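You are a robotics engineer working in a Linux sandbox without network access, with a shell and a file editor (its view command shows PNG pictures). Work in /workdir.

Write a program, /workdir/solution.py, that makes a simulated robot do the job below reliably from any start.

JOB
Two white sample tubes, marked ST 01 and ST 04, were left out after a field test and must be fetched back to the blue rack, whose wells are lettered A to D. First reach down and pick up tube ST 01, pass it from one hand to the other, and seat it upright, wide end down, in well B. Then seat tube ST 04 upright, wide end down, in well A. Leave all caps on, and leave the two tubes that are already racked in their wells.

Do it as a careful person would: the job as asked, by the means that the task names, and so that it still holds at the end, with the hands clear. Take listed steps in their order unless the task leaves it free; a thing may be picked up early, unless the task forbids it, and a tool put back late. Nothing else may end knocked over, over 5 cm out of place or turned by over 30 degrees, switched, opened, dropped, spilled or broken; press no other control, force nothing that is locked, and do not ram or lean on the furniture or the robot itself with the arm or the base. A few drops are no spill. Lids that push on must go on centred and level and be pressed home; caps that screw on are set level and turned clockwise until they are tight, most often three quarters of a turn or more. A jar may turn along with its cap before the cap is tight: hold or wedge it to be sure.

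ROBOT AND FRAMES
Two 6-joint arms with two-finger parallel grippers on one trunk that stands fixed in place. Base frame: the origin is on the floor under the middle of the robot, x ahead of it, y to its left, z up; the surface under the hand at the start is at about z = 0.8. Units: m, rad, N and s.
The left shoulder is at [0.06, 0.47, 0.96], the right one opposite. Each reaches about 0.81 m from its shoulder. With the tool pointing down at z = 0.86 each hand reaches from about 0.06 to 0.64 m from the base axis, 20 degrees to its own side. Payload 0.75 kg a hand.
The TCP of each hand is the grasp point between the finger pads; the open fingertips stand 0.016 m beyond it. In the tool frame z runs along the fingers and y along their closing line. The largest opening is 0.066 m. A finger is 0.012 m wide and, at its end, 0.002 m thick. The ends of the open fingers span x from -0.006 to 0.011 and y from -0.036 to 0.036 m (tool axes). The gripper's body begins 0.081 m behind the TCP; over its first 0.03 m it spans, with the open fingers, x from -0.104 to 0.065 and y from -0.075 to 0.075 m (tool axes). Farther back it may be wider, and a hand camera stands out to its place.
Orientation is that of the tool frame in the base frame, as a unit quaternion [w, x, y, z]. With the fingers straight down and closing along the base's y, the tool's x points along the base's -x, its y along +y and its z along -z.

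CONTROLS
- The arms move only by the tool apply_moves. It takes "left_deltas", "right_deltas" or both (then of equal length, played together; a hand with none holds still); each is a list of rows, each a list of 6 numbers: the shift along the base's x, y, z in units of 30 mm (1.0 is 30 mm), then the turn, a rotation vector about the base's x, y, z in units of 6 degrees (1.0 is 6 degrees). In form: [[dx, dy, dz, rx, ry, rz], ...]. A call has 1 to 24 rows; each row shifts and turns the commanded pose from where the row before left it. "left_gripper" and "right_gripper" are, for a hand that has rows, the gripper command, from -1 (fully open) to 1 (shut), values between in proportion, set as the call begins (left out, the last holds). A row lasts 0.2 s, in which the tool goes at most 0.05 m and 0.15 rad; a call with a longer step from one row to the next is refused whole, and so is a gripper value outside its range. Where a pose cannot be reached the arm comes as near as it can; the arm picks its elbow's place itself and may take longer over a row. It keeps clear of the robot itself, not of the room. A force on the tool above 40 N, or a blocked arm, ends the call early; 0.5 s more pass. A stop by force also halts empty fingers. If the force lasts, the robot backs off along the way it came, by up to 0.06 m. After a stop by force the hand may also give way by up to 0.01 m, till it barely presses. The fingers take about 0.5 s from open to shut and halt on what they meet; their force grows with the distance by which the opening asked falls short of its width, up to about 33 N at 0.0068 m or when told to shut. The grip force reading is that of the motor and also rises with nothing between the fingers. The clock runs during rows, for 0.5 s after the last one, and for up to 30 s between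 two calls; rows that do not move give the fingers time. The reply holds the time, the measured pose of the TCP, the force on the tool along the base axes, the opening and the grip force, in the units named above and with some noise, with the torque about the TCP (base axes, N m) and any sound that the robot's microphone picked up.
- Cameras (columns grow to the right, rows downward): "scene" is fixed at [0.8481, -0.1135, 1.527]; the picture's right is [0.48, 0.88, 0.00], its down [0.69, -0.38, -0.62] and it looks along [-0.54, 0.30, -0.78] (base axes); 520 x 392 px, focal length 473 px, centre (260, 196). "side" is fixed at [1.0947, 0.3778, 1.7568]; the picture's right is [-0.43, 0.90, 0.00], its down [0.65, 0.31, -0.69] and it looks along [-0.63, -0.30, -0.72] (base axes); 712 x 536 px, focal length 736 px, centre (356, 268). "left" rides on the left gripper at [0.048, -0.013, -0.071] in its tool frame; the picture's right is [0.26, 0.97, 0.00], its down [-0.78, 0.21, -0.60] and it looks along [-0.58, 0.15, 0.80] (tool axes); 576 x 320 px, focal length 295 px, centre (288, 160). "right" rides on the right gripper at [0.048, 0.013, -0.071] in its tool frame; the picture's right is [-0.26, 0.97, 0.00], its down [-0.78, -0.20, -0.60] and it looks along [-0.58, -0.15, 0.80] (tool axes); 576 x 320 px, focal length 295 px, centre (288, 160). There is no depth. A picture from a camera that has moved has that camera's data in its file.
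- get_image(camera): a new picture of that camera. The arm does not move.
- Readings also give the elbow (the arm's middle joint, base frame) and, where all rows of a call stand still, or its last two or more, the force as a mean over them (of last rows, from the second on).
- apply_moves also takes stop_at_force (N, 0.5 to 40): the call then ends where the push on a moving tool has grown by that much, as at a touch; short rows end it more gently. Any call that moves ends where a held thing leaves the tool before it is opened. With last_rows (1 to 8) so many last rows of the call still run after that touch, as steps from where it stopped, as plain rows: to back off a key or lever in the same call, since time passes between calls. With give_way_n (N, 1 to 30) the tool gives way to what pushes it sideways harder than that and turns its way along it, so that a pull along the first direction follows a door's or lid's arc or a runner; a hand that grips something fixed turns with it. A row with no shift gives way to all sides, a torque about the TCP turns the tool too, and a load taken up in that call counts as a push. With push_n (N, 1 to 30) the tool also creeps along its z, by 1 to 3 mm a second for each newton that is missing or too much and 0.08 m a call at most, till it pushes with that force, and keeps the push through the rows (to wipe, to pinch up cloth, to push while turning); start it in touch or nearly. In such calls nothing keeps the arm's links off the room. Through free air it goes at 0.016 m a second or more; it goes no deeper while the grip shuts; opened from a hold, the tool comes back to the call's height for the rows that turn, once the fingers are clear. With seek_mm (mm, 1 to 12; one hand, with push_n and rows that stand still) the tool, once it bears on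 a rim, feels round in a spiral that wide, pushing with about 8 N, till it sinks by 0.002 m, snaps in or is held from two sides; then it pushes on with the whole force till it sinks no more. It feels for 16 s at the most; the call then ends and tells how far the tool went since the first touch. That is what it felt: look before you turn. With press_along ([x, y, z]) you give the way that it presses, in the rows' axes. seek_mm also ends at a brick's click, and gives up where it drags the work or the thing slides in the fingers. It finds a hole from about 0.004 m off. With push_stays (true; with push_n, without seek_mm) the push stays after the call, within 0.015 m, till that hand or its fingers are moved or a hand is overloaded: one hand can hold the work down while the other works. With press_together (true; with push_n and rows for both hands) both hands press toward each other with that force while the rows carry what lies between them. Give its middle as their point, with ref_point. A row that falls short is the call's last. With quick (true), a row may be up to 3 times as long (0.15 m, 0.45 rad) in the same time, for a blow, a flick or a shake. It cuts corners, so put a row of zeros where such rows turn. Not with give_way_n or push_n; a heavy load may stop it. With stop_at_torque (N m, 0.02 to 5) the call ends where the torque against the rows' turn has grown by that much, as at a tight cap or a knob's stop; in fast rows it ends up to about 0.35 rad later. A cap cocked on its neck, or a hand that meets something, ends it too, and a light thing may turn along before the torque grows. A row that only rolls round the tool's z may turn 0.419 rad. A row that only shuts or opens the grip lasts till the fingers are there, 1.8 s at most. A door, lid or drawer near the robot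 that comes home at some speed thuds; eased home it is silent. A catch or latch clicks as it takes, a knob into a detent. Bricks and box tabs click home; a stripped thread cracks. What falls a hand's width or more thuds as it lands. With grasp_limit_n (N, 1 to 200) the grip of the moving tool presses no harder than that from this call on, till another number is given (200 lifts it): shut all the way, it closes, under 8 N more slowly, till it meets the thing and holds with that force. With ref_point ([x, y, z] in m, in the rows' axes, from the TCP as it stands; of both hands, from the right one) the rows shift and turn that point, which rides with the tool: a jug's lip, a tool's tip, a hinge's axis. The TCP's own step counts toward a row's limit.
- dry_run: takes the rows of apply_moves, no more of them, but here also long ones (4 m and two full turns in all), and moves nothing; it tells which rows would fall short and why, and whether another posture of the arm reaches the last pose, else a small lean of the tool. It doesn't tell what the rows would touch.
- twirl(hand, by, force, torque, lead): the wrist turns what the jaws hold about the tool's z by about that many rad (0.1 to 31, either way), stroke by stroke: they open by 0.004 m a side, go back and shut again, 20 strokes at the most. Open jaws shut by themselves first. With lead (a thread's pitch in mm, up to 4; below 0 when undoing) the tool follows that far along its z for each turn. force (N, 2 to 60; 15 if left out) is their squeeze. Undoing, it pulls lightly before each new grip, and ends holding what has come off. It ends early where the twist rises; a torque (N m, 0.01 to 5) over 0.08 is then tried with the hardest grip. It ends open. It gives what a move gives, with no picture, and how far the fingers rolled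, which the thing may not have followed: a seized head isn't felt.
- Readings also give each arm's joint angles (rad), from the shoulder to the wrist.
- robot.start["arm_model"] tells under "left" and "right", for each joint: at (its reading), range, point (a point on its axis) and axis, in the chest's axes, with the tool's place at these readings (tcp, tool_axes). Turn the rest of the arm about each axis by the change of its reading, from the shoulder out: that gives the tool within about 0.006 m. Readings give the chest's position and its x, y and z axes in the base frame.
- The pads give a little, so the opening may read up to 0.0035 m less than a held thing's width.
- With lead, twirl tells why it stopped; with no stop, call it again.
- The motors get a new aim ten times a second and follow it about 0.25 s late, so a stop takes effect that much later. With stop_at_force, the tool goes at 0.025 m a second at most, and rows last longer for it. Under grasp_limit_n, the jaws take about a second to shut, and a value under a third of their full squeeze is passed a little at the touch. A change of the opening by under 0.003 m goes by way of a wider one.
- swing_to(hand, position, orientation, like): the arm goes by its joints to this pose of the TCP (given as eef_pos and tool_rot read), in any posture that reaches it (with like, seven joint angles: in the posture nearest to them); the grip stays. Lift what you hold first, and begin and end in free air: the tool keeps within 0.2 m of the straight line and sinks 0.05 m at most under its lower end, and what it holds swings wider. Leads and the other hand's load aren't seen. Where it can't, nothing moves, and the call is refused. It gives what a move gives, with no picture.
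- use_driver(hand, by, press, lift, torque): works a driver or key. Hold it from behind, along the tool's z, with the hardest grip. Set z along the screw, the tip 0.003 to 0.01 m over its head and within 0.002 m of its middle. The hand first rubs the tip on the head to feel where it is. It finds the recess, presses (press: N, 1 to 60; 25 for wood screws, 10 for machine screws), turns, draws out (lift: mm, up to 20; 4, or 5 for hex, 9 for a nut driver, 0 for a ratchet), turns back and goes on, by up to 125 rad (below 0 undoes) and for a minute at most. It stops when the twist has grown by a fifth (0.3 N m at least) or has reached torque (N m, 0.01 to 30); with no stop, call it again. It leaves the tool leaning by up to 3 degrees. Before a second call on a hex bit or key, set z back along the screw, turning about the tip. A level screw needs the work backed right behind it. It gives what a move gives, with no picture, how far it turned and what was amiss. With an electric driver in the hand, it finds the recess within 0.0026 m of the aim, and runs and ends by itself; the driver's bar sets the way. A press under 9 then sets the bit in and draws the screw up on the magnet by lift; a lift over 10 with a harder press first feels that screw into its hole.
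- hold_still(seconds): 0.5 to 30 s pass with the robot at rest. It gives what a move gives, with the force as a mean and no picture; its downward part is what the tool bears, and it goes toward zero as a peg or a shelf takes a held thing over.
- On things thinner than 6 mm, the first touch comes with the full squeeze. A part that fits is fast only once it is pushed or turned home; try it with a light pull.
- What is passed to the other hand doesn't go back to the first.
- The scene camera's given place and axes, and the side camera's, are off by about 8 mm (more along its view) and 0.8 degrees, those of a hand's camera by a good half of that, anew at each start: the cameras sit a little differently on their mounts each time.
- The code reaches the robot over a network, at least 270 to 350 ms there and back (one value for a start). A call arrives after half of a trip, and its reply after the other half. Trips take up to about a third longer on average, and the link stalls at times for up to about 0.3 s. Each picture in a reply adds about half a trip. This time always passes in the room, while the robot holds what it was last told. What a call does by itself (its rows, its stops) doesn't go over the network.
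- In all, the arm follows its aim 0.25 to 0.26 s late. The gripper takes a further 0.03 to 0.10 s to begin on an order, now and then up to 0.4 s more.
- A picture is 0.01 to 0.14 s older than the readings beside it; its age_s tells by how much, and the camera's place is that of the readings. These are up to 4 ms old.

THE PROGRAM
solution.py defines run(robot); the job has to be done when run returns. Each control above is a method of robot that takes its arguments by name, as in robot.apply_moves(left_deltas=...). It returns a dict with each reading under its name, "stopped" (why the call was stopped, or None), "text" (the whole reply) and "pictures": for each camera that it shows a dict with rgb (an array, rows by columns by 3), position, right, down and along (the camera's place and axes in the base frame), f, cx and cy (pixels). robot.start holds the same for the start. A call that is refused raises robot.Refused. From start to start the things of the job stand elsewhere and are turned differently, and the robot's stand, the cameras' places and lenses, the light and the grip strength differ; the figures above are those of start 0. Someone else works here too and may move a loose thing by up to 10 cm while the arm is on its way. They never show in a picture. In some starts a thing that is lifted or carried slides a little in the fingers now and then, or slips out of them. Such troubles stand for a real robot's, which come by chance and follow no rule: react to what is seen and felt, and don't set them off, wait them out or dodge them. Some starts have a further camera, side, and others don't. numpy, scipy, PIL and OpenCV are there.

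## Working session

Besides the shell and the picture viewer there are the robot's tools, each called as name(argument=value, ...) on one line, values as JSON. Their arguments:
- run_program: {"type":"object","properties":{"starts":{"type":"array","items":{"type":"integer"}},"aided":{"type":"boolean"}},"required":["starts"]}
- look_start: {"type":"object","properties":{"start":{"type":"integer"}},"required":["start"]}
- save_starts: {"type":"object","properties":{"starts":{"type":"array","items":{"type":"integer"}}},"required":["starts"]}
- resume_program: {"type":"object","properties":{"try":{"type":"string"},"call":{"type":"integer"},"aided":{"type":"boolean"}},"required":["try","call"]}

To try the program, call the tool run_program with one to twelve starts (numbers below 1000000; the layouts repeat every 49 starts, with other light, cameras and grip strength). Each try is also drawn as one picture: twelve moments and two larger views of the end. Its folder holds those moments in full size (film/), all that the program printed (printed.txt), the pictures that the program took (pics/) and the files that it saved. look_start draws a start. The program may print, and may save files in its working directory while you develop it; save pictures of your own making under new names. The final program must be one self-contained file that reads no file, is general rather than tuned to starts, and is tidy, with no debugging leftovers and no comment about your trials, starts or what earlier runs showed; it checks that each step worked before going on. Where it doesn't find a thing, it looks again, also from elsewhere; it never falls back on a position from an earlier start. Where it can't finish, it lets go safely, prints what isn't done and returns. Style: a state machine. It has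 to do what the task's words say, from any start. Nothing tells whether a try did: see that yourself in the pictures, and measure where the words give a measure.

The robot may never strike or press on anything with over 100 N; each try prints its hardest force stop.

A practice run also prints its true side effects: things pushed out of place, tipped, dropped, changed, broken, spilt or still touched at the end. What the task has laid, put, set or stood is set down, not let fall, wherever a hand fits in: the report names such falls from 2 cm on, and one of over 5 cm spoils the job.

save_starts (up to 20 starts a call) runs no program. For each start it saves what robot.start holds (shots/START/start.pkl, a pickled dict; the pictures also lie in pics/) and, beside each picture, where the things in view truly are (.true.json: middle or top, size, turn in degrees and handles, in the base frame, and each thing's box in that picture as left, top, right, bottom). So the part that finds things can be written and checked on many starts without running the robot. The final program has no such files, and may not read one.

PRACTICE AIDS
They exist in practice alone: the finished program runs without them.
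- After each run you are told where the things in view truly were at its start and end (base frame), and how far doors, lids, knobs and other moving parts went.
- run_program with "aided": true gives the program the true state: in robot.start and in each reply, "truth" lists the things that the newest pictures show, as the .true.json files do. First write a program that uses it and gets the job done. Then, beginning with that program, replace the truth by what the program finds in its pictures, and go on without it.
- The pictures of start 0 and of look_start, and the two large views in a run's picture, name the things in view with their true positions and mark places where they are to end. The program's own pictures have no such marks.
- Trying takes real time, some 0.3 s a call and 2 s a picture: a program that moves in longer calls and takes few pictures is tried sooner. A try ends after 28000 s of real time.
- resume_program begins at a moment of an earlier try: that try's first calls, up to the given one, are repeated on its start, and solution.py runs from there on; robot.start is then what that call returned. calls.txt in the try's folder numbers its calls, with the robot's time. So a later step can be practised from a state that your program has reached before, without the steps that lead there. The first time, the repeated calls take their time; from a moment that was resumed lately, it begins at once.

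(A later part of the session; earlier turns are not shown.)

```bash
cd /workdir; cat dev/p2_label.py dev/p3_arm.py dev/p4_plan.py
```

```text
# ----------------------------------------------------------------------- labels
# Pen strokes of a label in mm: along the tube from its foot, and round it.

LABEL_STROKES = [
    [(113.0, -3.2), (111.3, -4.5), (108.2, -4.5), (106.1, -2.9), (106.8, -1.0), (111.8, 0.8), (113.0, 2.7),
     (111.3, 4.5), (107.6, 4.5), (105.6, 2.9)],
    [(114.9, -4.4), (122.5, -4.4)], [(118.7, -4.4), (118.7, 4.5)],
    [(131.5, -4.6), (133.4, -3.6), (134.2, 0), (133.4, 3.6), (131.5, 4.6), (129.5, 3.6), (128.7, 0),
     (129.5, -3.6), (131.5, -4.6)]]
DIGIT_STROKES = {
    "ST 01": [[(137.4, -3.0), (140.0, -4.5), (140.1, 4.4)], [(137.3, 4.4), (142.8, 4.4)]],
    "ST 04": [[(141.3, 4.5), (141.3, -4.5), (136.5, 2.4), (143.2, 2.4)]]}
LABEL_ALONG, LABEL_ROUND = np.arange(98, 150, 0.5), np.arange(-11, 11.1, 0.5)
LABEL_HEIGHT = 0.124


def draw_label(strokes, blur):
    """A label's ink on the unrolled shaft, blurred by so many mm round and along it."""
    canvas = np.zeros((len(LABEL_ROUND) * 12, len(LABEL_ALONG) * 4), np.float32)
    corner = [LABEL_ALONG[0] - 0.19, 3 * LABEL_ROUND[0] - 0.69]
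    cv2.polylines(canvas, [((np.array(s) - corner) * 8).round().astype(np.int32) for s in strokes], False, 1, 9)
    return gaussian_filter(cv2.resize(canvas, None, fx=0.25, fy=0.25, interpolation=cv2.INTER_AREA), 2 * blur)


def levelled(image):
    return image - gaussian_filter1d(image, 16, axis=-1, mode="reflect")


def read_label(view, pose):
    """The name on a tube and how sure that is (1 is beyond doubt); (None, 0) if no label faces
    the camera; None if the picture is too poor to tell."""
    toward, side = facing(pose.at(LABEL_HEIGHT), pose.axis, view.camera.p)
    angles = LABEL_ROUND[:, None, None] / 1000 / SHAFT_RADIUS
    pixels = view.project(pose.at(LABEL_ALONG / 1000)
                          + SHAFT_RADIUS * (np.cos(angles) * toward + np.sin(angles) * side))
    colours, seen = view.sample(pixels)
    footprint = np.array([0.5 / np.median(length(np.diff(pixels, axis=k))) for k in (0, 1)])
    if seen.mean() < 0.97 or footprint.max() > 2.6:
        return None
    ink = levelled(-np.log(colours.mean(-1) + 20))
    labels = levelled(np.array([draw_label(LABEL_STROKES + strokes, 0.2 + 0.5 * footprint)
                                for strokes in DIGIT_STROKES.values()]))
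    rows, best, leaning = len(LABEL_ROUND), 0, 0
    for down, along in itertools.product(range(-19, 20), range(-6, 7)):
        weight = np.cos(angles[:, 0]) * (np.abs(LABEL_ROUND - down / 2) < 6)[:, None]
        first, second = (weight * np.roll(labels[:, rows - down:2 * rows - down], along, 2)).reshape(2, -1)
        shown = (weight * ink).ravel()
        match = max(shown @ unit(first), shown @ unit(second)) / (length(shown) + 1e-9)
        if match > best:
            shared, telling = np.linalg.lstsq(np.column_stack([first + second, second - first]), shown, None)[0]
            best, leaning = match, telling / shared
    sureness = ramp(best - 0.76, 0.12) * ramp(abs(leaning) - 0.35, 0.4)
    if not sureness:
        return None if best > 0.6 or footprint.max() > 2 else (None, 0)
    return list(DIGIT_STROKES)[int(leaning > 0)], sureness

# ------------------------------------------------------------------------- arms

UPPER_ARM, CROOK = np.hypot(0.3, 0.06), np.arctan2(0.06, 0.3)
FOREARM, HAND_LENGTH = 0.3, 0.1997
LEVEL_TOOL = about(1, np.pi / 2)  # fingers along the base's x, camera underneath
JOINT_WEIGHTS = np.array([0.5, 0.45, 0.35, 0.12, 0.2, 0.08])
SHOULDER = np.eye(6)[1]
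LEAD_LIMITS = np.array([[-0.7, -3.8, -1.8, -3, -3, -3], [0.7, 0.5, 1.2, 3, 3, 3]]) * DEG  # of aim over reading
FLAW_DOUBT = np.diag(np.r_[np.array([1.0, 0.4, 0.5, 2.1, 1.9, 2.0]) * DEG, 0.009, 0.009, 0.006] ** 2)
EASY_STRETCH = 0.555  # from shoulder to wrist; in a straighter arm, friction reads as a great force on the tool
MOST_ERROR = 0.085, 16 * DEG  # of the tool's readings, as the fixed cameras' frame has it
FULL_OPENING, NARROW_OPENING, HOLDING_OPENING, LEAST_HOLD = 0.066, 0.046, 0.014, 0.007
FINGER_SPHERES = np.array([
    (0.004, 0.001, 0.011, 0.005), (0.003, 0.003, 0.001, 0.008), (-0.003, 0.006, -0.013, 0.008),
    (0.010, 0.006, -0.013, 0.008), (-0.005, 0.008, -0.028, 0.011), (0.012, 0.008, -0.028, 0.011),
    (-0.009, 0.012, -0.046, 0.014), (0.015, 0.012, -0.046, 0.014), (0.003, 0.014, -0.068, 0.022)])
PALM_SPHERES = np.vstack(
    [rod((x, -0.06, -0.098), (x, 0.06, -0.098), 0.021, 6) for x in (-0.008, 0.02, 0.048)]
    + [rod((-0.083, 0, -0.105), (-0.035, 0, -0.105), 0.031, 3), rod((0, 0, -0.13), (0, 0, -0.2), 0.042, 3)])


class Arm:
    """The kinematics of one arm; joint positions come singly or in rows."""

    def __init__(self, name, start):
        model = start["arm_model"][name]
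        side = 1 if name == "right" else -1
        self.signs = np.array([side, 1, 1, side, 1, side])
        self.stated_shoulder = np.add(start["chest position"], model["point"][1])
        self.limits = np.delete(model["range"], 2, 0).T + [[0.1], [-0.1]]
        self.flaws = np.zeros(9)  # how far the six joints and the shoulder's place are off their readings

    @property
    def shoulder(self):
        return self.stated_shoulder + self.flaws[6:]

    def links(self, joints):
        """The elbow's place and the tool's pose."""
        waist, shoulder, elbow, twist, bend, roll = ((joints + self.flaws[:6]) * self.signs).T
        plane = about(2, waist)
        corner = self.shoulder + UPPER_ARM * (plane @ about(1, shoulder + CROOK))[..., 2]
        forearm = plane @ about(1, shoulder + elbow - np.pi / 2)
        axes = forearm @ about(0, twist) @ about(1, bend) @ about(0, roll) @ LEVEL_TOOL
        return corner, Pose(corner + FOREARM * forearm[..., 0] + HAND_LENGTH * axes[..., 2], axes)

    def tool_at(self, joints):
        return self.links(joints)[1]

    def stretch(self, tools):
        return length(tools.at(-HAND_LENGTH) - self.shoulder)

    def overstretch(self, tools):
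        return np.maximum(self.stretch(tools) - EASY_STRETCH, 0)

    def span(self, a, b):
        """How far the tool goes and turns at most on the way between two joint positions."""
        tools = self.tool_at(np.linspace(a, b, 11))
        return 10 * length(tools[:-1].step_to(tools[1:]).reshape(-1, 2, 3)).max(0)

    def solve(self, tools, near=np.zeros(6)):
        """Joint positions for a row of tool poses, the wrist nearest to near; NaN where out of reach."""
        wrist, stretch = tools.at(-HAND_LENGTH) - self.shoulder, self.stretch(tools)
        reachable = (stretch > 0.15) & (stretch < UPPER_ARM + FOREARM - 0.004)
        stretch = np.where(reachable, stretch, FOREARM)
        waist, rise = np.arctan2(wrist[:, 1], wrist[:, 0]), np.arctan2(wrist[:, 2], length(wrist[:, :2]))
        spread = UPPER_ARM ** 2 - FOREARM ** 2
        shoulder = np.pi / 2 - rise - np.arccos((stretch ** 2 + spread) / (2 * UPPER_ARM * stretch)) - CROOK
        slope = np.arccos((stretch ** 2 - spread) / (2 * FOREARM * stretch)) - rise
        rest = transposed(about(2, waist) @ about(1, slope)) @ tools.R @ LEVEL_TOOL.T
        options = self.signs * np.array([np.column_stack([
            waist, shoulder, slope + np.pi / 2 - shoulder, np.arctan2(s * rest[:, 1, 0], -s * rest[:, 2, 0]),
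            s * np.arccos(np.clip(rest[:, 0, 0], -1, 1)), np.arctan2(s * rest[:, 0, 1], s * rest[:, 0, 2])])
            for s in (1, -1)]) - self.flaws[:6]
        allowed = reachable & ((options > self.limits[0]) & (options < self.limits[1])).all(2)
        best = np.where(allowed, np.abs(options - near)[..., 3:] @ [1, 0, 0.5], np.inf).argmin(0)
        return np.where(allowed.any(0)[:, None], options[best, np.arange(len(best))], np.nan)

    def refine(self, joints, goal, free_axis):
        """Joint positions near these that give the tool this pose. Where a straight wrist
        would have to spin round for it, the turn about the free axis is let go."""
        weights = np.eye(6)
        weights[3:, 3:] = 0.15 * (np.eye(3) - 0.9 * np.outer(free_axis, free_axis))
        start, damping = joints, 0.003 ** 2
        for _ in range(4):
            tool = self.tool_at(joints)
            slopes = weights @ tool.step_to(self.tool_at(joints + 1e-5 * np.eye(6))).T / 1e-5
            step = np.linalg.solve(slopes.T @ slopes + damping * np.eye(6),
                                   slopes.T @ weights @ tool.step_to(goal) + damping * (start - joints))
            joints = np.clip(joints + step * min(1, 0.4 / (np.abs(step).max() + 1e-9)), *self.limits)
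        return joints

    def straight_path(self, joints, step, free_axis, pace):
        """Joint positions that take the tool through this shift and turn, about a pace apart."""
        start, path = self.tool_at(joints), [joints]
        count = int(max(length(step[:3]) / pace, length(step[3:]) / 0.05)) + 1
        for part in np.arange(1, count + 1) / count:
            path.append(self.refine(path[-1], start.nudged(part * step, start.p), free_axis))


class Hand(Arm):
    """An arm as it truly is, with its gripper and camera: what is known of it, and how to move it."""

    def __init__(self, robot, name):
        super().__init__(name, robot.start)
        self.robot, self.name, self.other = robot, name, None
        self.motors = Arm(name, robot.start)  # the arm as its motors tell it
        self.doubt = FLAW_DOUBT
        self.misfit = Pose()  # what the flaws leave unexplained in the present posture
        self.load = None      # the pose of a held tube in the tool frame
        self.shunned = np.zeros((0, 6))
        self.asked_opening = FULL_OPENING
        self.update(robot.start)
        self.aim, self.aim_known = self.joints, False  # the joint positions that are commanded
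        self.mount = self.stated_mount = self.read.inverse() @ View(robot.start["pictures"][name]).camera
        self.mount_support = 0
        self.open_view = self.view(robot.start["pictures"][name])

    def update(self, reply):
        w, x, y, z = reply[self.name + "_tool_rot"]
        self.read = Pose(reply[self.name + "_eef_pos"], Rotation.from_quat([x, y, z, w]).as_matrix())
        self.joints = np.delete(reply[self.name + "_joint angles"], 2)
        self.opening = reply[self.name + "_width"]

    @property
    def tool(self):
        return self.read @ self.motors.tool_at(self.joints).inverse() @ self.tool_at(self.joints) @ self.misfit

    @property
    def held(self):
        return self.tool @ self.load

    def correct(self, seen, known, marks):
        """Learns the arm's flaws from a thing that its camera shows in one pose and that is known
        to be in another; marks are points of the thing."""
        in_tool, self.misfit = self.tool.inverse() @ seen, Pose()
        local = in_tool.point(marks)
        moves = self.tool_at(self.joints + 1e-5 * np.eye(6)).point(local) - self.tool_at(self.joints).point(local)
        slopes = np.hstack([moves.reshape(6, -1).T / 1e-5, np.tile(np.eye(3), (len(marks), 1))])
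        gain = np.linalg.solve(slopes @ self.doubt @ slopes.T + 0.003 ** 2 * np.eye(marks.size), slopes @ self.doubt).T
        self.flaws = self.flaws + gain @ (known.point(marks) - self.tool.point(local)).ravel()
        self.doubt = self.doubt - gain @ slopes @ self.doubt + 0.01 * FLAW_DOUBT
        self.misfit = self.tool.inverse() @ lining_up(self.tool @ in_tool, known) @ self.tool
        if (length(self.read.step_to(self.tool).reshape(2, 3)) > MOST_ERROR).any():
            self.flaws, self.misfit = np.zeros(9), Pose()
            raise Setback(f"what is seen does not square with the {self.name} arm's readings")

    def note_load(self, seen):
        """Learns from where the held tube is seen: how it has slid or turned in the fingers, if
        that is marked, and for the rest the arm's flaws."""
        in_tool = self.tool.inverse() @ seen
        axis = unit(in_tool.axis * [1, 0, 1])
        before, now = self.load.inverse().p[2], in_tool.inverse().p[2]
        if abs(now - before) > 0.015 or angle_between(axis, self.load.axis) > 7 * DEG:
            self.load = Pose(self.load.at(before) - now * axis, swing(self.load.axis, axis) @ self.load.R)
        self.correct(self.held, seen, TUBE_MARKS)

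    def shun(self, joints):
        """Notes that something did not work in these joint positions."""
        self.shunned = np.vstack([self.shunned, np.nan_to_num(joints)])

    def dislike(self, joints):
        """For rows of joint positions: a cost for being like those that are shunned."""
        return 1.5 * np.exp(-(cdist(joints * JOINT_WEIGHTS, self.shunned * JOINT_WEIGHTS) / 0.08) ** 2).sum(1)

    def view(self, picture):
        """A picture of the hand's camera, placed by where it shows the fingers, and these masked."""
        view = View(picture, self)
        self.read = view.camera @ self.stated_mount.inverse()
        if self.mount_support < 0.85 and self.opening > FULL_OPENING - 0.003:
            fit = fit_fingers(view, self.read, self.opening)
            if fit.support > max(self.mount_support, 0.5):
                self.mount, self.mount_support = fit.pose.inverse() @ view.camera, fit.support
        view.camera = self.tool @ self.mount
        for side in (-1, 1):
            view.hide(self.tool.point(finger_corners(side, self.opening)), 3)
        return view

    # The room that the arm takes up.

    def spheres(self, joints, opening=None, loaded=True):
        finger = FINGER_SPHERES + [0, (opening or self.opening) / 2, 0, 0]
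        parts = [finger, finger * [1, -1, 1, 1], PALM_SPHERES]
        if self.load and loaded:
            parts.append(placed(self.load, TUBE_SPHERES))
        elbow, tool = self.links(joints)
        forearm = rod(tool.at(-HAND_LENGTH), elbow, 0.04, 8)[..., 1:, :]
        return np.concatenate([placed(tool, np.vstack(parts)), forearm], -2)

    def lowest(self, joints):
        """How high above the table the hand, or its tube, is at its lowest in these joint positions."""
        spheres = self.spheres(joints)
        return (spheres[..., 2] - spheres[..., 3]).min() - TABLE_Z

    def gaps(self, joints, obstacles, opening=None, loaded=True):
        """For rows of joint positions: the gap to each of the obstacles."""
        spheres = self.spheres(joints, opening, loaded)
        gaps = cdist(spheres.reshape(-1, 4)[:, :3], obstacles[:, :3]).reshape(*spheres.shape[:2], -1)
        return (gaps - spheres[..., 3:]).min(1) - obstacles[:, 3]

    def clearance(self, joints, obstacles):
        return self.gaps(joints, obstacles).min(1)

    def route(self, goal, obstacles):
        """Corners of a path in joint space from here to the goal that keeps clear, or None."""
        ends = np.array([self.joints, goal])
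        tools, end_gaps = self.tool_at(ends), self.clearance(ends, obstacles)
        if end_gaps[1] < 0:
            return None

        def is_clear(a, b, margin):
            path = np.linspace(a, b, int(np.abs(b - a) @ JOINT_WEIGHTS / 0.025) + 3)
            needed = end_gaps - 0.003 + 0.25 * cdist(self.tool_at(path).p, tools.p)
            return (self.clearance(path, obstacles) > np.minimum(needed.min(1), margin)).all()

        def ways_out(i, margin):
            count = 60
            shifts = (np.outer(RANDOM.uniform(0, 0.25, count), UP) + RANDOM.normal(size=(count, 3)) * [0.04, 0.04, 0]
                      - np.outer(RANDOM.uniform(0, 0.1, count), tools[i].axis))
            stops = tools[i].shifted(shifts)
            corners = self.solve(stops[self.overstretch(stops) < self.overstretch(tools[i]) + 0.012], ends[i])
            return np.array([ends[i]] + [c for c in corners if np.isfinite(c[0]) and is_clear(ends[i], c, margin)])

        for margin in (0.05, 0.035, 0.02):
            if is_clear(*ends, margin):
                return ends
            firsts, lasts = ways_out(0, margin), ways_out(1, margin)
            firsts_w, lasts_w, ends_w = (joints * JOINT_WEIGHTS for joints in (firsts, lasts, ends))
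            lengths = cdist(firsts_w, ends_w[:1]) + cdist(firsts_w, lasts_w) + cdist(ends_w[1:], lasts_w)
            order = np.argsort(lengths, axis=None)
            for i, j in zip(*np.unravel_index(np.r_[order[:60], order[60::8]], lengths.shape)):
                if is_clear(firsts[i], lasts[j], margin):
                    return np.array([ends[0], firsts[i], lasts[j], goal])[[True, i > 0, j > 0, True]]
        return None

    # Moving.

    def take_reply(self, reply):
        """Takes in the readings after a move; tells whether the move was followed to its end."""
        for hand in (self, self.other):
            hand.update(reply)
        followed = not reply["stopped"] and "out of reach" not in reply["text"]
        if not followed:
            self.aim, self.aim_known = self.joints, False
        for hand in (self, self.other):
            if hand.load and hand.opening < LEAST_HOLD:
                hand.load = None
                raise Setback(f"the tube has left the {hand.name} hand")
        if reply["stopped"]:
            raise Setback(f"the {self.name} arm was stopped: {reply['stopped']}")
        return followed

    def command(self, rows, **options):
        deltas = {self.name + "_deltas": np.round(rows, 4).tolist()}
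        return self.take_reply(self.robot.apply_moves(**deltas, **options))

    def play(self, aims):
        """Aims at these joint positions in turn, and comes to rest."""
        tools = self.motors.tool_at(np.vstack([self.aim, aims, aims[-1]]))
        steps = tools[:-1].step_to(tools[1:]) / np.repeat([0.03, 6 * DEG], 3)
        counts = (length(steps.reshape(-1, 2, 3)).max(1) / 1.35).astype(int) + 1
        rows = np.repeat(steps / counts[:, None], counts, 0)
        if all(self.command(part) for part in np.array_split(rows, -(-len(rows) // 24))):
            self.aim = aims[-1]

    def shoulder_lead(self, joints, change):
        """By how much the shoulder's aim must lead for it to turn this way against its friction."""
        reach = length((self.tool_at(joints).p - self.shoulder)[:2])
        return -0.35 * DEG if change > 0 else -4.4 * DEG * reach

    def travel(self, goal):
        """Goes evenly to these joint positions: by rows where the wrist stays bent, else by swings."""
        aim = goal + SHOULDER * self.shoulder_lead(goal, goal[1] - self.joints[1])
        self.misfit = Pose()
        if self.aim_known and min(self.aim[4] * np.sign(aim[4]), abs(aim[4])) > 20 * DEG:
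            self.ease(aim)
        else:
            for joints in np.linspace(self.aim, aim, int(self.span(self.aim, aim)[0] / 0.15) + 2)[1:]:
                self.swing(joints)
        if length(self.tool.p - self.tool_at(goal).p) > 0.035:
            raise Setback(f"the {self.name} arm did not arrive")

    def ease(self, aim):
        shift, angle = self.span(self.aim, aim)
        count = max(shift / (0.018 if self.load else 0.028), angle / 0.1, np.abs(aim - self.aim).max() / 0.12)
        evenly = np.linspace(0, 1, int(1.2 * count) + 2)[1:]
        self.play(self.aim + np.outer(0.7 * evenly + 0.15 * (1 - np.cos(np.pi * evenly)), aim - self.aim))

    def swing(self, aim):
        tool = self.motors.tool_at(aim)
        x, y, z, w = Rotation.from_matrix(tool.R).as_quat().tolist()
        try:
            reply = self.robot.swing_to(hand=self.name, position=tool.p.tolist(), orientation=[w, x, y, z],
                                        like=np.insert(aim, 2, 0).tolist())
        except self.robot.Refused:
            self.ease(aim)
        else:
            self.aim, self.aim_known = aim, True
            self.take_reply(reply)

    def glide(self, goal, free_axis=UP, pace=0.01, across=0.004, along=0.004, deeper=0, attempts=6):
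        """Goes straight to a tool pose, till the tool, or the foot of its tube, is within these
        misses across and along the free axis, or so much deeper. It never pushes hard."""
        marks = np.array([self.load.p, self.load.at(0.08)] if self.load else [(0, 0, 0), (0.08, 0, 0)])
        for attempt in range(attempts):
            step = self.tool.step_to(goal)
            misses = goal.point(marks) - self.tool.point(marks)
            level = -along < step[:3] @ free_axis < along + deeper
            if level and (length(np.cross(misses, free_axis)) < [across, across + 0.0012]).all():
                return
            if attempt:
                step[3:] -= (step[3:] @ free_axis) * free_axis
                step[:3] -= level * (step[:3] @ free_axis) * free_axis
            path = self.straight_path(self.joints, step, free_axis, pace)
            lead, change = self.aim - self.joints, path[-1, 1] - path[0, 1]
            if abs(change) > 0.2 * DEG:
                wanted = self.shoulder_lead(path[0], change)
                lead[1] = max(lead[1], wanted) if change > 0 else min(lead[1], wanted)
            self.play(path + np.clip(lead, *LEAD_LIMITS * (1 if self.aim_known else 2)))
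        if length(self.tool.p - goal.p) > 0.015:
            raise Setback(f"the {self.name} hand did not get to its place")

    def touch_down(self):
        """Sinks step by step until the held tube bears on something."""
        for _ in range(40):
            before = self.tool
            self.glide(before.shifted(-0.008 * UP), pace=0.004, along=0.003, attempts=2)
            if before.p[2] - self.tool.p[2] < 0.004:
                return

    def relax(self):
        """Aims at where the arm is, so that it does not spring away when it lets go."""
        lead = (self.shoulder_lead(self.joints, 1) + self.shoulder_lead(self.joints, -1)) / 2
        self.play((self.joints + SHOULDER * lead)[None])

    def open(self, opening=FULL_OPENING):
        self.load = None
        if opening != self.asked_opening:
            self.asked_opening = opening
            self.command(np.zeros((3, 6)), **{self.name + "_gripper": 1 - 2 * opening / FULL_OPENING})

    def close(self):
        """Shuts the fingers. Tells whether they have met something as thick as a tube, and opens them again if not."""
        before, self.asked_opening = self.asked_opening, 0
        self.command(np.zeros((5, 6)), **{self.name + "_gripper": 1.0})
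        if LEAST_HOLD < self.opening < 0.025:
            return True
        self.open(before)
        return False

# ------------------------------------------------------------- choosing postures

STAND_OFF = 0.085


def side_grip(height, pitch, depth):
    """The tool, in a tube's frame, that holds it at this height with the fingers pitched down;
    the tube's axis passes so deep behind the TCP."""
    axes = about(1, pitch) @ LEVEL_TOOL
    return Pose(height * UP - axes @ [0.003, 0, -depth], axes)


def side_grips(height_costs, pitches, depth=0.003):
    """Grips, each with a cost, among those that keep the cap off the gripper's body."""
    return [(side_grip(height, pitch * DEG, depth), cost + 0.015 * abs(pitch - 22))
            for (height, cost), pitch in itertools.product(height_costs.items(), pitches)
            if (TUBE_LENGTH - height) * np.sin(pitch * DEG) < 0.055]


def squared(grip):
    """The grip, turned about the tube so that the fingers close along the tube frame's y."""
    return Pose(R=about(2, np.arctan2(grip.R[0, 1], grip.R[1, 1]))) @ grip


def backward(tools, tube):
    """The direction in which the hand draws away from a tube."""
    return unit(np.cross(tube.axis, tools.R[..., 1]))


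def posture_costs(hand, tools, shifts, obstacles, opening=FULL_OPENING, loaded=False):
    """How awkward each of a row of tool poses is, together with these shifts of it."""
    joints = hand.solve(tools)
    postures = [joints] + [hand.solve(tools.shifted(shift), joints) for shift in shifts]
    stretch = np.array([hand.stretch(tools.shifted(shift)) for shift in [0, *shifts]])
    costs = (0.3 * np.abs(joints[:, 3]) + 0.1 * np.abs(joints[:, 5])
             + 0.5 * np.max([np.abs(other - joints)[:, 3] for other in postures], 0)
             + 40 * np.maximum(stretch.max(0) - EASY_STRETCH, 0) + 10 * np.maximum(0.25 - stretch.min(0), 0)
             + np.max([hand.dislike(posture) for posture in postures], 0))
    costs[np.isnan(costs)] = np.inf
    rows = np.isfinite(costs)
    if rows.any():
        gaps = np.min([hand.gaps(joints[rows], obstacles, HOLDING_OPENING, loaded)]
                      + [hand.gaps(posture[rows], obstacles, opening, loaded) for posture in postures], 0)
        nearness = np.maximum(0.055 - gaps, 0) ** 2
        costs[rows] += np.where(gaps.min(1) > 0.002, 800 * nearness.max(1) + 150 * nearness.sum(1), np.inf)
    return costs


def hidden_share(tools, tube, eye):
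    """For a row of tool poses: how much of a tube the gripper's body hides from this eye."""
    points = tube.at(np.linspace(0.03, 0.19, 5))
    sights = points + np.multiply.outer(np.linspace(0.05, 0.25, 9), unit(eye - points))
    gaps = cdist(tools.local(sights.reshape(-1, 3)).reshape(-1, 3), PALM_SPHERES[:, :3]) - PALM_SPHERES[:, 3]
    return ramp(0.02 - gaps.min(1).reshape(-1, *sights.shape[:2]).min(1), 0.02).mean(1)


def best_stance(hand, tube, grip, obstacles, opening, rise=0.05 * UP, eyes=()):
    """The best side from which to have a tube in this grip, in sight of one of these eyes: its
    cost and the tool's pose."""
    tools = tube @ Pose(R=about(2, np.arange(0, 360, 4) * DEG)) @ squared(grip)
    back = STAND_OFF * backward(tools, tube)
    costs = posture_costs(hand, tools, [back / 2, back, rise], obstacles, opening)
    if eyes:
        shares = [hidden_share(tools, tube, eye) for eye in eyes]
        costs += 1.5 * np.min(shares, 0) + 0.3 * np.mean(shares, 0)
    return costs.min(), tools[np.argmin(costs)]


def best_grasp(hand, tube, grips, obstacles):
    """The cost, the tool's pose and the opening of the best grasp with one of these grips."""
    best = np.inf, None, None
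    for opening, surcharge in ((FULL_OPENING, 0), (NARROW_OPENING, 1.5)):
        for grip, cost in grips:
            if cost + surcharge < best[0]:
                more, tool = best_stance(hand, tube, grip, obstacles, opening)
                best = min(best, (cost + surcharge + more, tool, opening), key=lambda grasp: grasp[0])
    return best


def crowding(feet, others):
    """A cost for having a tube's foot near these other places."""
    gaps = cdist(feet[:, :2], np.array(others)[:, :2]).min(1)
    return np.where(gaps > 0.07, 8 * np.maximum(0.15 - gaps, 0), np.inf)


def meeting_place(giver, taker_grip, obstacles, others):
    """The giver's tool pose for passing its tube on: low, roomy and easy for both arms; or None."""
    taker, count = giver.other, 1500
    feet = RANDOM.uniform([0.28, -0.18, TABLE_Z + 0.04], [0.52, 0.18, TABLE_Z + 0.26], (count, 3))
    across = np.arctan2(*(taker.shoulder - giver.shoulder)[1::-1])
    headings = across + RANDOM.uniform(-40, 40, count) * DEG
    costs, tools = 4 * feet[:, 2] + crowding(feet, others), {}
    for hand, grip, heading in ((giver, squared(giver.load.inverse()), headings),
                                (taker, taker_grip, headings + np.pi + RANDOM.uniform(-35, 35, count) * DEG)):
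        tools[hand] = Pose(feet, about(2, heading)) @ grip
        costs += posture_costs(hand, tools[hand], [STAND_OFF * backward(tools[hand], Pose())], obstacles,
                               loaded=hand is giver)
    return tools[giver][np.argmin(costs)] if np.isfinite(costs.min()) else None


def standing_place(hand, obstacles, others, y):
    """The tool's pose for standing its tube on the table in front of the robot, near this y; or None."""
    count = 2000
    feet = RANDOM.uniform([0.28, -0.2, TABLE_Z], [0.42, 0.32, TABLE_Z], (count, 3))
    tools = Pose(feet, about(2, RANDOM.uniform(-np.pi, np.pi, count))) @ squared(hand.load.inverse())
    costs = (3 * crowding(feet, others) + 3 * np.abs(feet[:, 1] - y)
             + posture_costs(hand, tools, [0.06 * UP, STAND_OFF * backward(tools, Pose())], obstacles))
    return tools[np.argmin(costs)] if np.isfinite(costs.min()) else None


def lookouts(hand, points, appeal, obstacles, blockers):
    """Tool poses, best first, in which the hand's camera sees these points.

    appeal rates a row of places for the camera; blockers are spheres that it cannot see through.
    """
    count, sample = 12000, hand.open_view
    axes = (about(2, RANDOM.uniform(-np.pi, np.pi, count)) @ about(1, RANDOM.uniform(35, 115, count) * DEG)
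            @ about(0, RANDOM.normal(0, 20, count) * DEG) @ LEVEL_TOOL)
    aims = sample.rays(RANDOM.uniform([0.7, 0.35], [1.4, 1.3], (count, 2)) * sample.centre) @ sample.camera.R
    tools = Pose(points.mean(0), axes) @ hand.mount.shifted(-hand.mount.p) @ Pose(
        -aims * RANDOM.uniform(0.16, 0.45, (count, 1))) @ hand.mount.inverse()
    joints = hand.solve(tools)
    rows = np.isfinite(joints[:, 0]) & (tools.p[:, 2] > TABLE_Z + 0.17) & (tools.p[:, 0] > WORK_AREA[0, 0])
    if not rows.any():
        return tools[rows]
    joints, tools = joints[rows], tools[rows]
    cameras = tools @ hand.mount
    pixels = sample.project(sample.camera.point(cameras.local(points).reshape(-1, 3)))
    in_view = np.mean([sample.sample(pixels + nudge)[1] for nudge in ((20, 0), (-20, 0), (0, 20), (0, -20))], 0)
    scores = (appeal(cameras.p) + 10 * in_view.reshape(len(joints), -1).mean(1) - hand.dislike(joints)
              - 0.8 * length((joints - hand.joints) * JOINT_WEIGHTS) - 0.15 * np.abs(joints[:, [3, 5]]).sum(1)
              - 60 * hand.overstretch(tools) - 0.6 * ramp(0.4 - np.abs(joints[:, 4]), 0.2))
    best = np.argsort(-scores)[:400]
    sights = np.linspace(cameras.p[best, None], points, 16, axis=2)
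    blocked = (cdist(sights.reshape(-1, 3), blockers[:, :3]) < blockers[:, 3] + 0.008).any(1)
    gaps = hand.clearance(joints[best], obstacles)
    scores = scores[best] - 4 * blocked.reshape(sights.shape[:3]).any(2).mean(1) - 60 * np.maximum(0.06 - gaps, 0)
    order = np.argsort(-scores)
    return tools[best[order[gaps[order] > 0.035][:4]]]
```

```bash
cd /workdir; cat dev/p5_world.py
```

```text
# -------------------------------------------------------------------- the world

SIDES = about(2, np.arange(0, 360, 10) * DEG)[..., 0]
TRUNK_SPHERES = rod((0, 0, 0.85), (0, 0, 1.5), 0.05, 12)
TUBE_TOPS = TUBE_LENGTH + WELL_FLOOR
FAR_OFF = np.array([0, 0, -100])
SEARCH_PATCHES = [(x, y, TABLE_Z) for x in (0.32, 0.48, 0.64) for y in (-0.3, -0.1, 0.1, 0.3, 0.5)]


class Tube:
    """A tube: where it is, what it is called and what has been done with it."""

    def __init__(self):
        self.resting, self.holder, self.lost = Pose(FAR_OFF), None, True
        self.set_down = False  # whether it was let go on a well's floor
        self.strayed = False   # whether the present survey has found it in a new place
        self.unclear_to = []   # the fixed cameras that cannot make it out where it is
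        self.misses = 0        # how often in a row a close look has not shown it
        self.forget_name()

    def forget_name(self):
        self.name, self.receiver = None, None
        self.votes = dict.fromkeys(DIGIT_STROKES, 0.0)
        self.sides_seen = np.zeros(len(SIDES), bool)

    @property
    def pose(self):
        return self.holder.held if self.holder else self.resting

    @property
    def middle(self):
        return self.pose.at(TUBE_MIDDLE)

    def sides_facing(self, eyes):
        """For each of a row of camera places, the sides of the tube on which it could read a label."""
        sights = self.pose.local(eyes) - LABEL_HEIGHT * UP
        return unit(sights * [1, 1, 0]) @ SIDES.T > np.cos(45 * DEG)

    def label_prospects(self, eyes):
        """Rates a row of camera places by how well they show sides of the tube that are yet unseen."""
        sights = eyes - self.middle
        distance = length(sights) ** 2 / length(np.cross(sights, self.pose.axis))
        return 1.3 * np.sqrt((self.sides_facing(eyes) & ~self.sides_seen).sum(1)) - 20 * np.maximum(distance - 0.4, 0)


class World:
    """What is known of the rack, the tubes and the cameras, and the ways to find out more."""

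    def __init__(self, robot):
        self.robot = robot
        self.hands = left, right = Hand(robot, "left"), Hand(robot, "right")
        left.other, right.other = right, left
        self.fixed = {name: View(picture) for name, picture in sorted(robot.start["pictures"].items())
                      if name not in ("left", "right")}
        self.rack = None
        self.tubes = [Tube(), Tube()]   # those that were left out
        self.racked = [Tube(), Tube()]  # those in the occupied wells
        self.unsure = True              # whether something may stand where nothing is known

    def resting(self, but=None):
        """The tubes that are at a known place and in no hand."""
        return [tube for tube in self.tubes + self.racked if not (tube.lost or tube.holder or tube is but)]

    def lost(self):
        return [tube for tube in self.tubes if tube.lost]

    def well_holding(self, pose):
        """The letter of the well that the foot of a tube in this pose is in, if any."""
        for letter in WELL_Y if self.rack else "":
            foot = well_pose(self.rack, letter).local(pose.p)
            if length(foot[:2]) < 0.013 and -0.015 < foot[2] < WELL_DEPTH - 0.003:
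                return letter
        return None

    # Pictures.

    def picture(self, camera):
        return self.robot.get_image(camera=camera)["pictures"][camera]

    def fixed_views(self):
        """New views of the fixed cameras, each taken only when it is asked for."""
        for name, earlier in self.fixed.items():
            view = View(self.picture(name))
            view.camera = earlier.camera
            yield view

    def eyes_on(self, well):
        """The places of the fixed cameras that have this well, and a tube in it, in their pictures."""
        return [view.camera.p for view in self.fixed.values() if view.look(well.at(np.array([0, 0.15])))[1].all()]

    def hand_view(self, hand):
        return hand.view(self.picture(hand.name))

    def arm_spheres(self, view, but=None):
        return np.vstack([hand.spheres(hand.joints, loaded=not (but and but.holder is hand))
                          for hand in self.hands if hand is not view.hand])

    def unblocked(self, view, target, but=None):
        """The view, masked where an arm or a tube is in front of the target point."""
        parts = [placed(tube.pose, TUBE_SPHERES[1:]) for tube in self.resting(but)]
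        return view.without(np.vstack([self.arm_spheres(view, but)] + parts), target)

    def view_of(self, view, tube):
        """The view, masked where something is in front of this tube."""
        view, letter = self.unblocked(view, tube.pose.at(0.15), tube), self.well_holding(tube.pose)
        if letter:
            hide_near_wall(view, well_pose(self.rack, letter))
        return view

    def share_in_sight(self, view, tube):
        return self.view_of(view, tube).look(tube.pose.at(np.linspace(0.05, 0.19, 15)))[1].mean()

    # What is in the way.

    def things(self, but=None):
        """Spheres that cover the table, the robot's trunk, the rack and the resting tubes."""
        table = [(0.45, 0, TABLE_Z + self.unsure * TUBE_TOPS - 1000, 1000)]
        shoulders = [rod(hand.shoulder - 0.12 * UP, hand.shoulder, 0.075, 3) for hand in self.hands]
        tubes = [placed(tube.pose, TUBE_SPHERES) for tube in self.resting(but)]
        return np.vstack([table, TRUNK_SPHERES, *shoulders, *tubes] + (
            [placed(self.rack, RACK_SPHERES)] if self.rack else []))

    def obstacles(self, hand, but=None):
        """All that this hand has to keep clear of, except for one tube."""
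        other = hand.other
        return np.vstack([self.things(but), rod(other.shoulder, other.links(other.joints)[0], 0.05, 6),
                          other.spheres(other.joints, loaded=not (but and but.holder))])

    def taken_places(self):
        return [tube.middle for tube in self.resting()] + [well_pose(self.rack, letter).p for letter in WELL_Y]

    # Going places.

    def go(self, hand, tools):
        """Takes the hand to the first of these tool poses to which there is a clear way."""
        for goal in hand.solve(tools):
            corners = hand.route(goal, self.obstacles(hand)) if np.isfinite(goal).all() else None
            if corners is not None:
                for start, end in zip(corners, corners[1:]):
                    self.walk(hand, start, end)
                return True
        return False

    def walk(self, hand, start, end):
        """Goes between two joint positions, with a look before each stretch that passes low by a tube."""
        stops = np.linspace(start, end, int(hand.span(start, end)[0] / 0.1) + 2)
        for i in range(len(stops) - 1):
            if hand.lowest(stops[i + 1]) < TUBE_TOPS and any(
                    hand.clearance(stops[i + 1, None], placed(tube.pose, TUBE_SPHERES)) < 0.1
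                    for tube in self.resting()):
                if i:
                    hand.travel(stops[i])
                self.watch()
        hand.travel(end)

    def bring(self, hand, tool):
        """Takes the hand to this tool pose, with the other one out of the way if need be."""
        tools = Pose(tool.p[None], tool.R)
        if not (self.go(hand, tools) or not hand.other.load and self.park(hand.other) and self.go(hand, tools)):
            hand.shun(hand.solve(tools))
            raise Setback(f"there is no clear way for the {hand.name} hand")

    def park(self, hand):
        """Takes the hand up and aside, near to its own shoulder."""
        inward = -np.sign(hand.shoulder[1])
        tools = Pose(hand.shoulder + [[0.3, 0.08 * inward, 0.17], [0.28, 0, 0.22], [0.3, 0, 0.29]],
                     about(2, 15 * DEG * inward) @ about(1, 60 * DEG) @ LEVEL_TOOL)
        return length(hand.tool.p - tools.p).min() < 0.04 or self.go(hand, tools)

    def withdraw(self, hand):
        """Draws a hand straight up to above the tubes, or else back, where that way is clear."""
        rise = max(TUBE_TOPS + 0.035 - hand.lowest(hand.joints), 0) * UP
        back = STAND_OFF * backward(hand.tool, Pose())
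        for shift in (rise, rise / 2, rise / 4) if hand.load else (rise, rise + back, rise / 2 + back, back):
            path = hand.solve(hand.tool.shifted(np.linspace(0 * shift, shift, 12)), hand.joints)
            if np.isfinite(path).all():
                gaps = hand.clearance(path, self.obstacles(hand))
                if gaps.min() > min(gaps[0], 0.02) - 0.005 and (hand.load or gaps[-1] > 0.025):
                    hand.glide(hand.tool.shifted(shift), across=0.008, along=0.008)
                    return

    def look_at(self, hand, points, appeal, but=None, keep_off=np.zeros((0, 4))):
        """Takes the hand to where its camera has a good view of these points."""
        blockers = self.obstacles(hand, but)
        return self.go(hand, lookouts(hand, points, appeal, np.vstack([self.obstacles(hand), keep_off]),
                                      blockers[blockers[:, 2] > TABLE_Z + 0.05]))

    # Finding things anywhere.

    def survey(self):
        """Finds the rack and each tube that no hand holds."""
        for tube in self.tubes:
            if tube.holder and not tube.holder.load:
                tube.resting, tube.holder = self.settled(Pose((*tube.holder.tool.p[:2], TABLE_Z))), None
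            tube.lost = not tube.holder
        self.unsure, rack_found = True, False
        for attempt, views in enumerate(self.survey_views()):
            rack_found = rack_found or self.find_rack(views)
            if rack_found and self.find_tubes(views, thoroughly=attempt > 0):
                if all(tube.strayed for tube in self.tubes):
                    self.forget_names()
                for tube in self.resting():
                    tube.strayed = False
                    tube.unclear_to = [name for name, view in zip(self.fixed, views) if self.stays(view, tube) is False]
                self.unsure = False
                return
        for tube in self.tubes:
            tube.misses = 0
        raise Setback("a tube is not to be seen" if rack_found else "the rack is not to be seen")

    def survey_views(self):
        """Sets of views: as things are, with the hands aside, and with a hand over each part of the table,
        from where the lost tubes were last seen outward."""
        yield list(self.fixed_views())
        for hand in self.hands:
            self.park(hand)
        yield list(self.fixed_views())
        last_seen = np.array([(*tube.middle[:2], TABLE_Z) for tube in self.lost() or self.tubes])
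        patches = np.vstack([last_seen[within_work_area(last_seen)], SEARCH_PATCHES])
        for patch in patches[np.argsort(cdist(patches, last_seen).min(1))]:
            hand = min(self.hands, key=lambda hand: bool(hand.load) + length(hand.shoulder - patch))
            points = patch + np.vstack([0.1 * SIDES[::6], 0.06 * SIDES[3::12] + 0.18 * UP])
            if self.park(hand.other) and self.look_at(hand, points, lambda eyes: 3 * unit(eyes - patch)[:, 2]):
                yield [*self.fixed_views(), self.glance(hand)]

    def rack_in(self, view):
        """The fit of the rack that clearly beats all others in a view, or None; its known place is favoured."""
        fits = search_rack(view.without(self.arm_spheres(view), FAR_OFF))
        if self.rack:
            fits = [fit for fit in fits if fit.pose.R[:, 0] @ self.rack.R[:, 0] > 0]
            for fit in fits:
                fit.merit += 35 * (rack_gap(fit.pose, self.rack) < 0.02)
        best = max(fits, key=lambda fit: fit.merit, default=None)
        rivals = [fit.merit for fit in fits if rack_gap(fit.pose, best.pose) > 0.03]
        return best if best and best.merit > max(rivals + [25]) + 15 else None

    def find_rack(self, views):
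        """Looks for the rack anywhere in these views, and ties the fixed cameras among them to it."""
        fits = [fit for fit in map(self.rack_in, views) if fit]
        if not fits:
            return False
        best = max(fits, key=lambda fit: fit.merit)
        poses = [fit.pose for fit in fits if rack_gap(fit.pose, best.pose) < 0.05]
        x, y, _ = np.mean([pose.p for pose in poses], 0)
        forward = np.mean([pose.R[:, 0] for pose in poses], 0)
        letters = [self.well_holding(tube.resting) for tube in self.tubes] + OCCUPIED
        rack = Pose((x, y, TABLE_Z), about(2, np.arctan2(forward[1], forward[0])))
        if not self.rack or rack_gap(rack, self.rack) > 0.006:
            self.rack = rack
        for tube, letter in zip(self.tubes + self.racked, letters):
            if letter:
                tube.resting = well_pose(self.rack, letter)
        for tube in self.racked:
            tube.lost = False
        for name, view in zip(self.fixed, views):
            if self.tie_to_rack(view, view.camera.p, 0.012, 0.5 * DEG):
                self.fixed[name] = view
        return True

    def find_tubes(self, views, thoroughly):
        """Looks for the lost tubes where they were and standing elsewhere; thoroughly, also fallen or
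        partly hidden. Tells whether all are found.

        Where the fixed cameras have twice led a hand to no tube, only close looks count.
        """
        if any(tube.misses > 1 for tube in self.lost()):
            for tube in self.lost():
                tube.lost = tube.misses > 1 or not any(self.stays(view, tube) for view in views)
            views = [view for view in views if view.hand]
        for tube in self.lost():
            tube.lost = not any(self.stays(view, tube) for view in views)
        if self.lost():
            fits = [fit for view in views for fit in standing_tubes(view.without(self.arm_spheres(view), FAR_OFF))]
            while self.lost() and self.claim(fits):
                pass
        while thoroughly and self.lost() and self.claim([
                fit for view in views for search in (standing_tubes, fallen_tubes)
                for fit in search(self.unblocked(view, FAR_OFF))]):
            pass
        return not self.lost()

    def claim(self, fits):
        """Takes the best sighting that is of no known tube for the lost tube that was nearest to it."""
        def gap(fit, pose):
            return length(fit.pose.at(TUBE_MIDDLE) - pose.at(TUBE_MIDDLE))

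        fits = [fit for fit in fits if all(gap(fit, tube.pose) > 0.035 for tube in self.resting())]
        if fits:
            best = max(fits, key=lambda fit: fit.merit + 0.2 * sum(gap(fit, other.pose) < 0.03 for other in fits))
            tube = min(self.lost(), key=lambda tube: gap(best, tube.pose))
            tube.strayed |= gap(best, tube.pose) > 0.03
            tube.resting, tube.lost = self.settled(best.pose), False
        return bool(fits)

    def settled(self, pose):
        """A tube that is seen upright in a well stands on the well's floor."""
        letter = self.well_holding(pose)
        return well_pose(self.rack, letter) if letter and pose.axis[2] > 0.99 else pose

    # Finding things near where they are expected.

    def stays(self, view, tube):
        """Whether a view shows a tube in its place; None if too much of that is hidden."""
        if self.share_in_sight(view, tube) < 0.8:
            return None
        fit = fit_tube([self.view_of(view, tube)], tube.middle, tube.pose.axis, slack_of(0.004, DEG), tube.pose)
        return bool(fit.merit > 1.1 and length(fit.pose.at(TUBE_MIDDLE) - tube.middle) < 0.012)

    def watch(self):
        """Makes sure, as far as the fixed cameras show it, that no tube and the rack have not been moved."""
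        doubts = {tube: None for tube in self.resting(self.racked[1])}
        for name, view in zip(self.fixed, self.fixed_views()):
            for tube in [tube for tube in doubts if name not in tube.unclear_to]:
                verdict = self.stays(view, tube)
                if verdict:
                    del doubts[tube]
                elif verdict is False:
                    doubts[tube] = False
            if not doubts:
                return
        if False in doubts.values():
            raise Setback("something is no longer in its place")

    def tie_to_rack(self, view, pivot, shift, tilt):
        """Corrects a view's camera by where it shows the rack; tells how many of the rack's edges it shows."""
        fit = fit_rack(self.unblocked(view, self.rack.p), self.rack, pivot, shift, tilt)
        if fit:
            if view.hand:
                view.hand.correct(fit.pose, self.rack, RACK_MARKS)
            view.camera = self.rack @ fit.pose.inverse() @ view.camera
        return fit.found if fit else 0

    def glance(self, hand):
        """A hand's view; both are corrected by the rack where that is well in the picture."""
        view = self.hand_view(hand)
        if self.rack and view.look(np.array([well_pose(self.rack, letter).p for letter in WELL_Y]))[1].all():
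            self.tie_to_rack(view, view.camera.p, 0.012, 2.5 * DEG)
        return view

    def spot(self, views, tube, shift, tilt):
        """Where these views show a tube: near its expected place or else farther off. None if they do not."""
        views = [self.view_of(view, tube) for view in views]
        for wider in (1, 2.5):
            fit = track_tube(views, tube.pose, wider * shift, wider * tilt)
            if fit:
                middle = fit.pose.at(TUBE_MIDDLE)
                if all(length(middle - other.middle) > min(length(middle - tube.middle), 0.04)
                       for other in self.resting(tube)):
                    return fit.pose
        return None

    def sight(self, view, tube, shift, tilt):
        """Learns from a view of a tube its label and the flaws of the hand that took it. Tells whether it is there."""
        seen = self.spot([view], tube, shift, tilt)
        if seen:
            self.note_label(view, tube, seen)
        if seen and view.hand:
            view.hand.correct(seen, tube.pose, TUBE_MARKS)
            view.camera = view.hand.tool @ view.hand.mount
        return bool(seen)

    def inspect(self, hand, tube, appeal):
        """Has a hand look at a resting tube from a place that appeals; tells whether there is such a place."""
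        if not self.look_at(hand, tube.pose.at(np.linspace(0.02, 0.19, 5)), appeal, tube):
            return False
        self.watch()
        view = self.glance(hand)
        tube.misses = 0 if self.sight(view, tube, 0.015, 3 * DEG) else tube.misses + 1
        if tube.misses:
            raise Setback("the hand's camera does not show the tube")
        self.read_labels(view, tube)
        return True

    def check_grip(self, tube):
        """Notes where the fixed cameras show a held tube."""
        views = [view for view in self.fixed_views() if self.share_in_sight(view, tube) > 0.45]
        for chosen, shift in itertools.product(subsets(views), (0.01, np.array([0.006, 0.006, 0.025]))):
            seen = self.spot(chosen, tube, shift, 4 * DEG)
            if seen:
                tube.holder.note_load(seen)
                return

    def measure_at_rack(self, tube, observer, shift, tilt):
        """Finds a tube relative to the rack, from as many cameras as agree on it."""
        close_up = self.hand_view(observer)
        tied = self.tie_to_rack(close_up, close_up.camera.p, 0.004, 0.7 * DEG)
        views = [view for view in self.fixed_views()
                 if self.tie_to_rack(view, self.rack.p, (0.005, 0.005, 0.002), np.array([0.2, 0.2, 1.5]) * DEG)]
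        for chosen in subsets([close_up] + views):
            seen = (len(chosen) > 1 or tied and close_up in chosen) and self.spot(chosen, tube, shift, tilt)
            if seen:
                self.note_label(close_up, tube, seen)
                return seen
        raise Setback("the tube cannot be made out at the rack")

    # Telling the tubes apart.

    def note_label(self, view, tube, seen):
        """Notes what a view shows of a tube's label. A label that belies its name voids both names."""
        reading = read_label(self.view_of(view, tube), seen)
        if reading and reading[0]:
            name, sureness = reading
            if tube.name not in (None, name) and sureness > 0.5:
                self.forget_names()
                raise Setback(f"the tube is marked {name}")
            tube.votes[name] += sureness
        elif reading:
            tube.sides_seen |= tube.sides_facing(view.camera.p[None])[0]

    def read_labels(self, view, but=None):
        for tube in self.resting(but):
            if tube in self.tubes and not tube.name and view.look(tube.pose.at(LABEL_HEIGHT)[None])[1].all():
                self.sight(view, tube, *((0.015, 3 * DEG) if view.hand else (0.004, 0.5 * DEG)))

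    def name_tubes(self, lead=1.0):
        """Names both tubes once the labels read so far give one way of naming them this lead."""
        names = list(DIGIT_STROKES)
        first, second = (tube.votes[names[0]] - tube.votes[names[1]] for tube in self.tubes)
        if abs(first - second) >= lead:
            for tube, name in zip(self.tubes, names if first > second else names[::-1]):
                tube.name = name
        return self.tubes[0].name is not None

    def forget_names(self):
        for tube in self.tubes:
            tube.forget_name()
```

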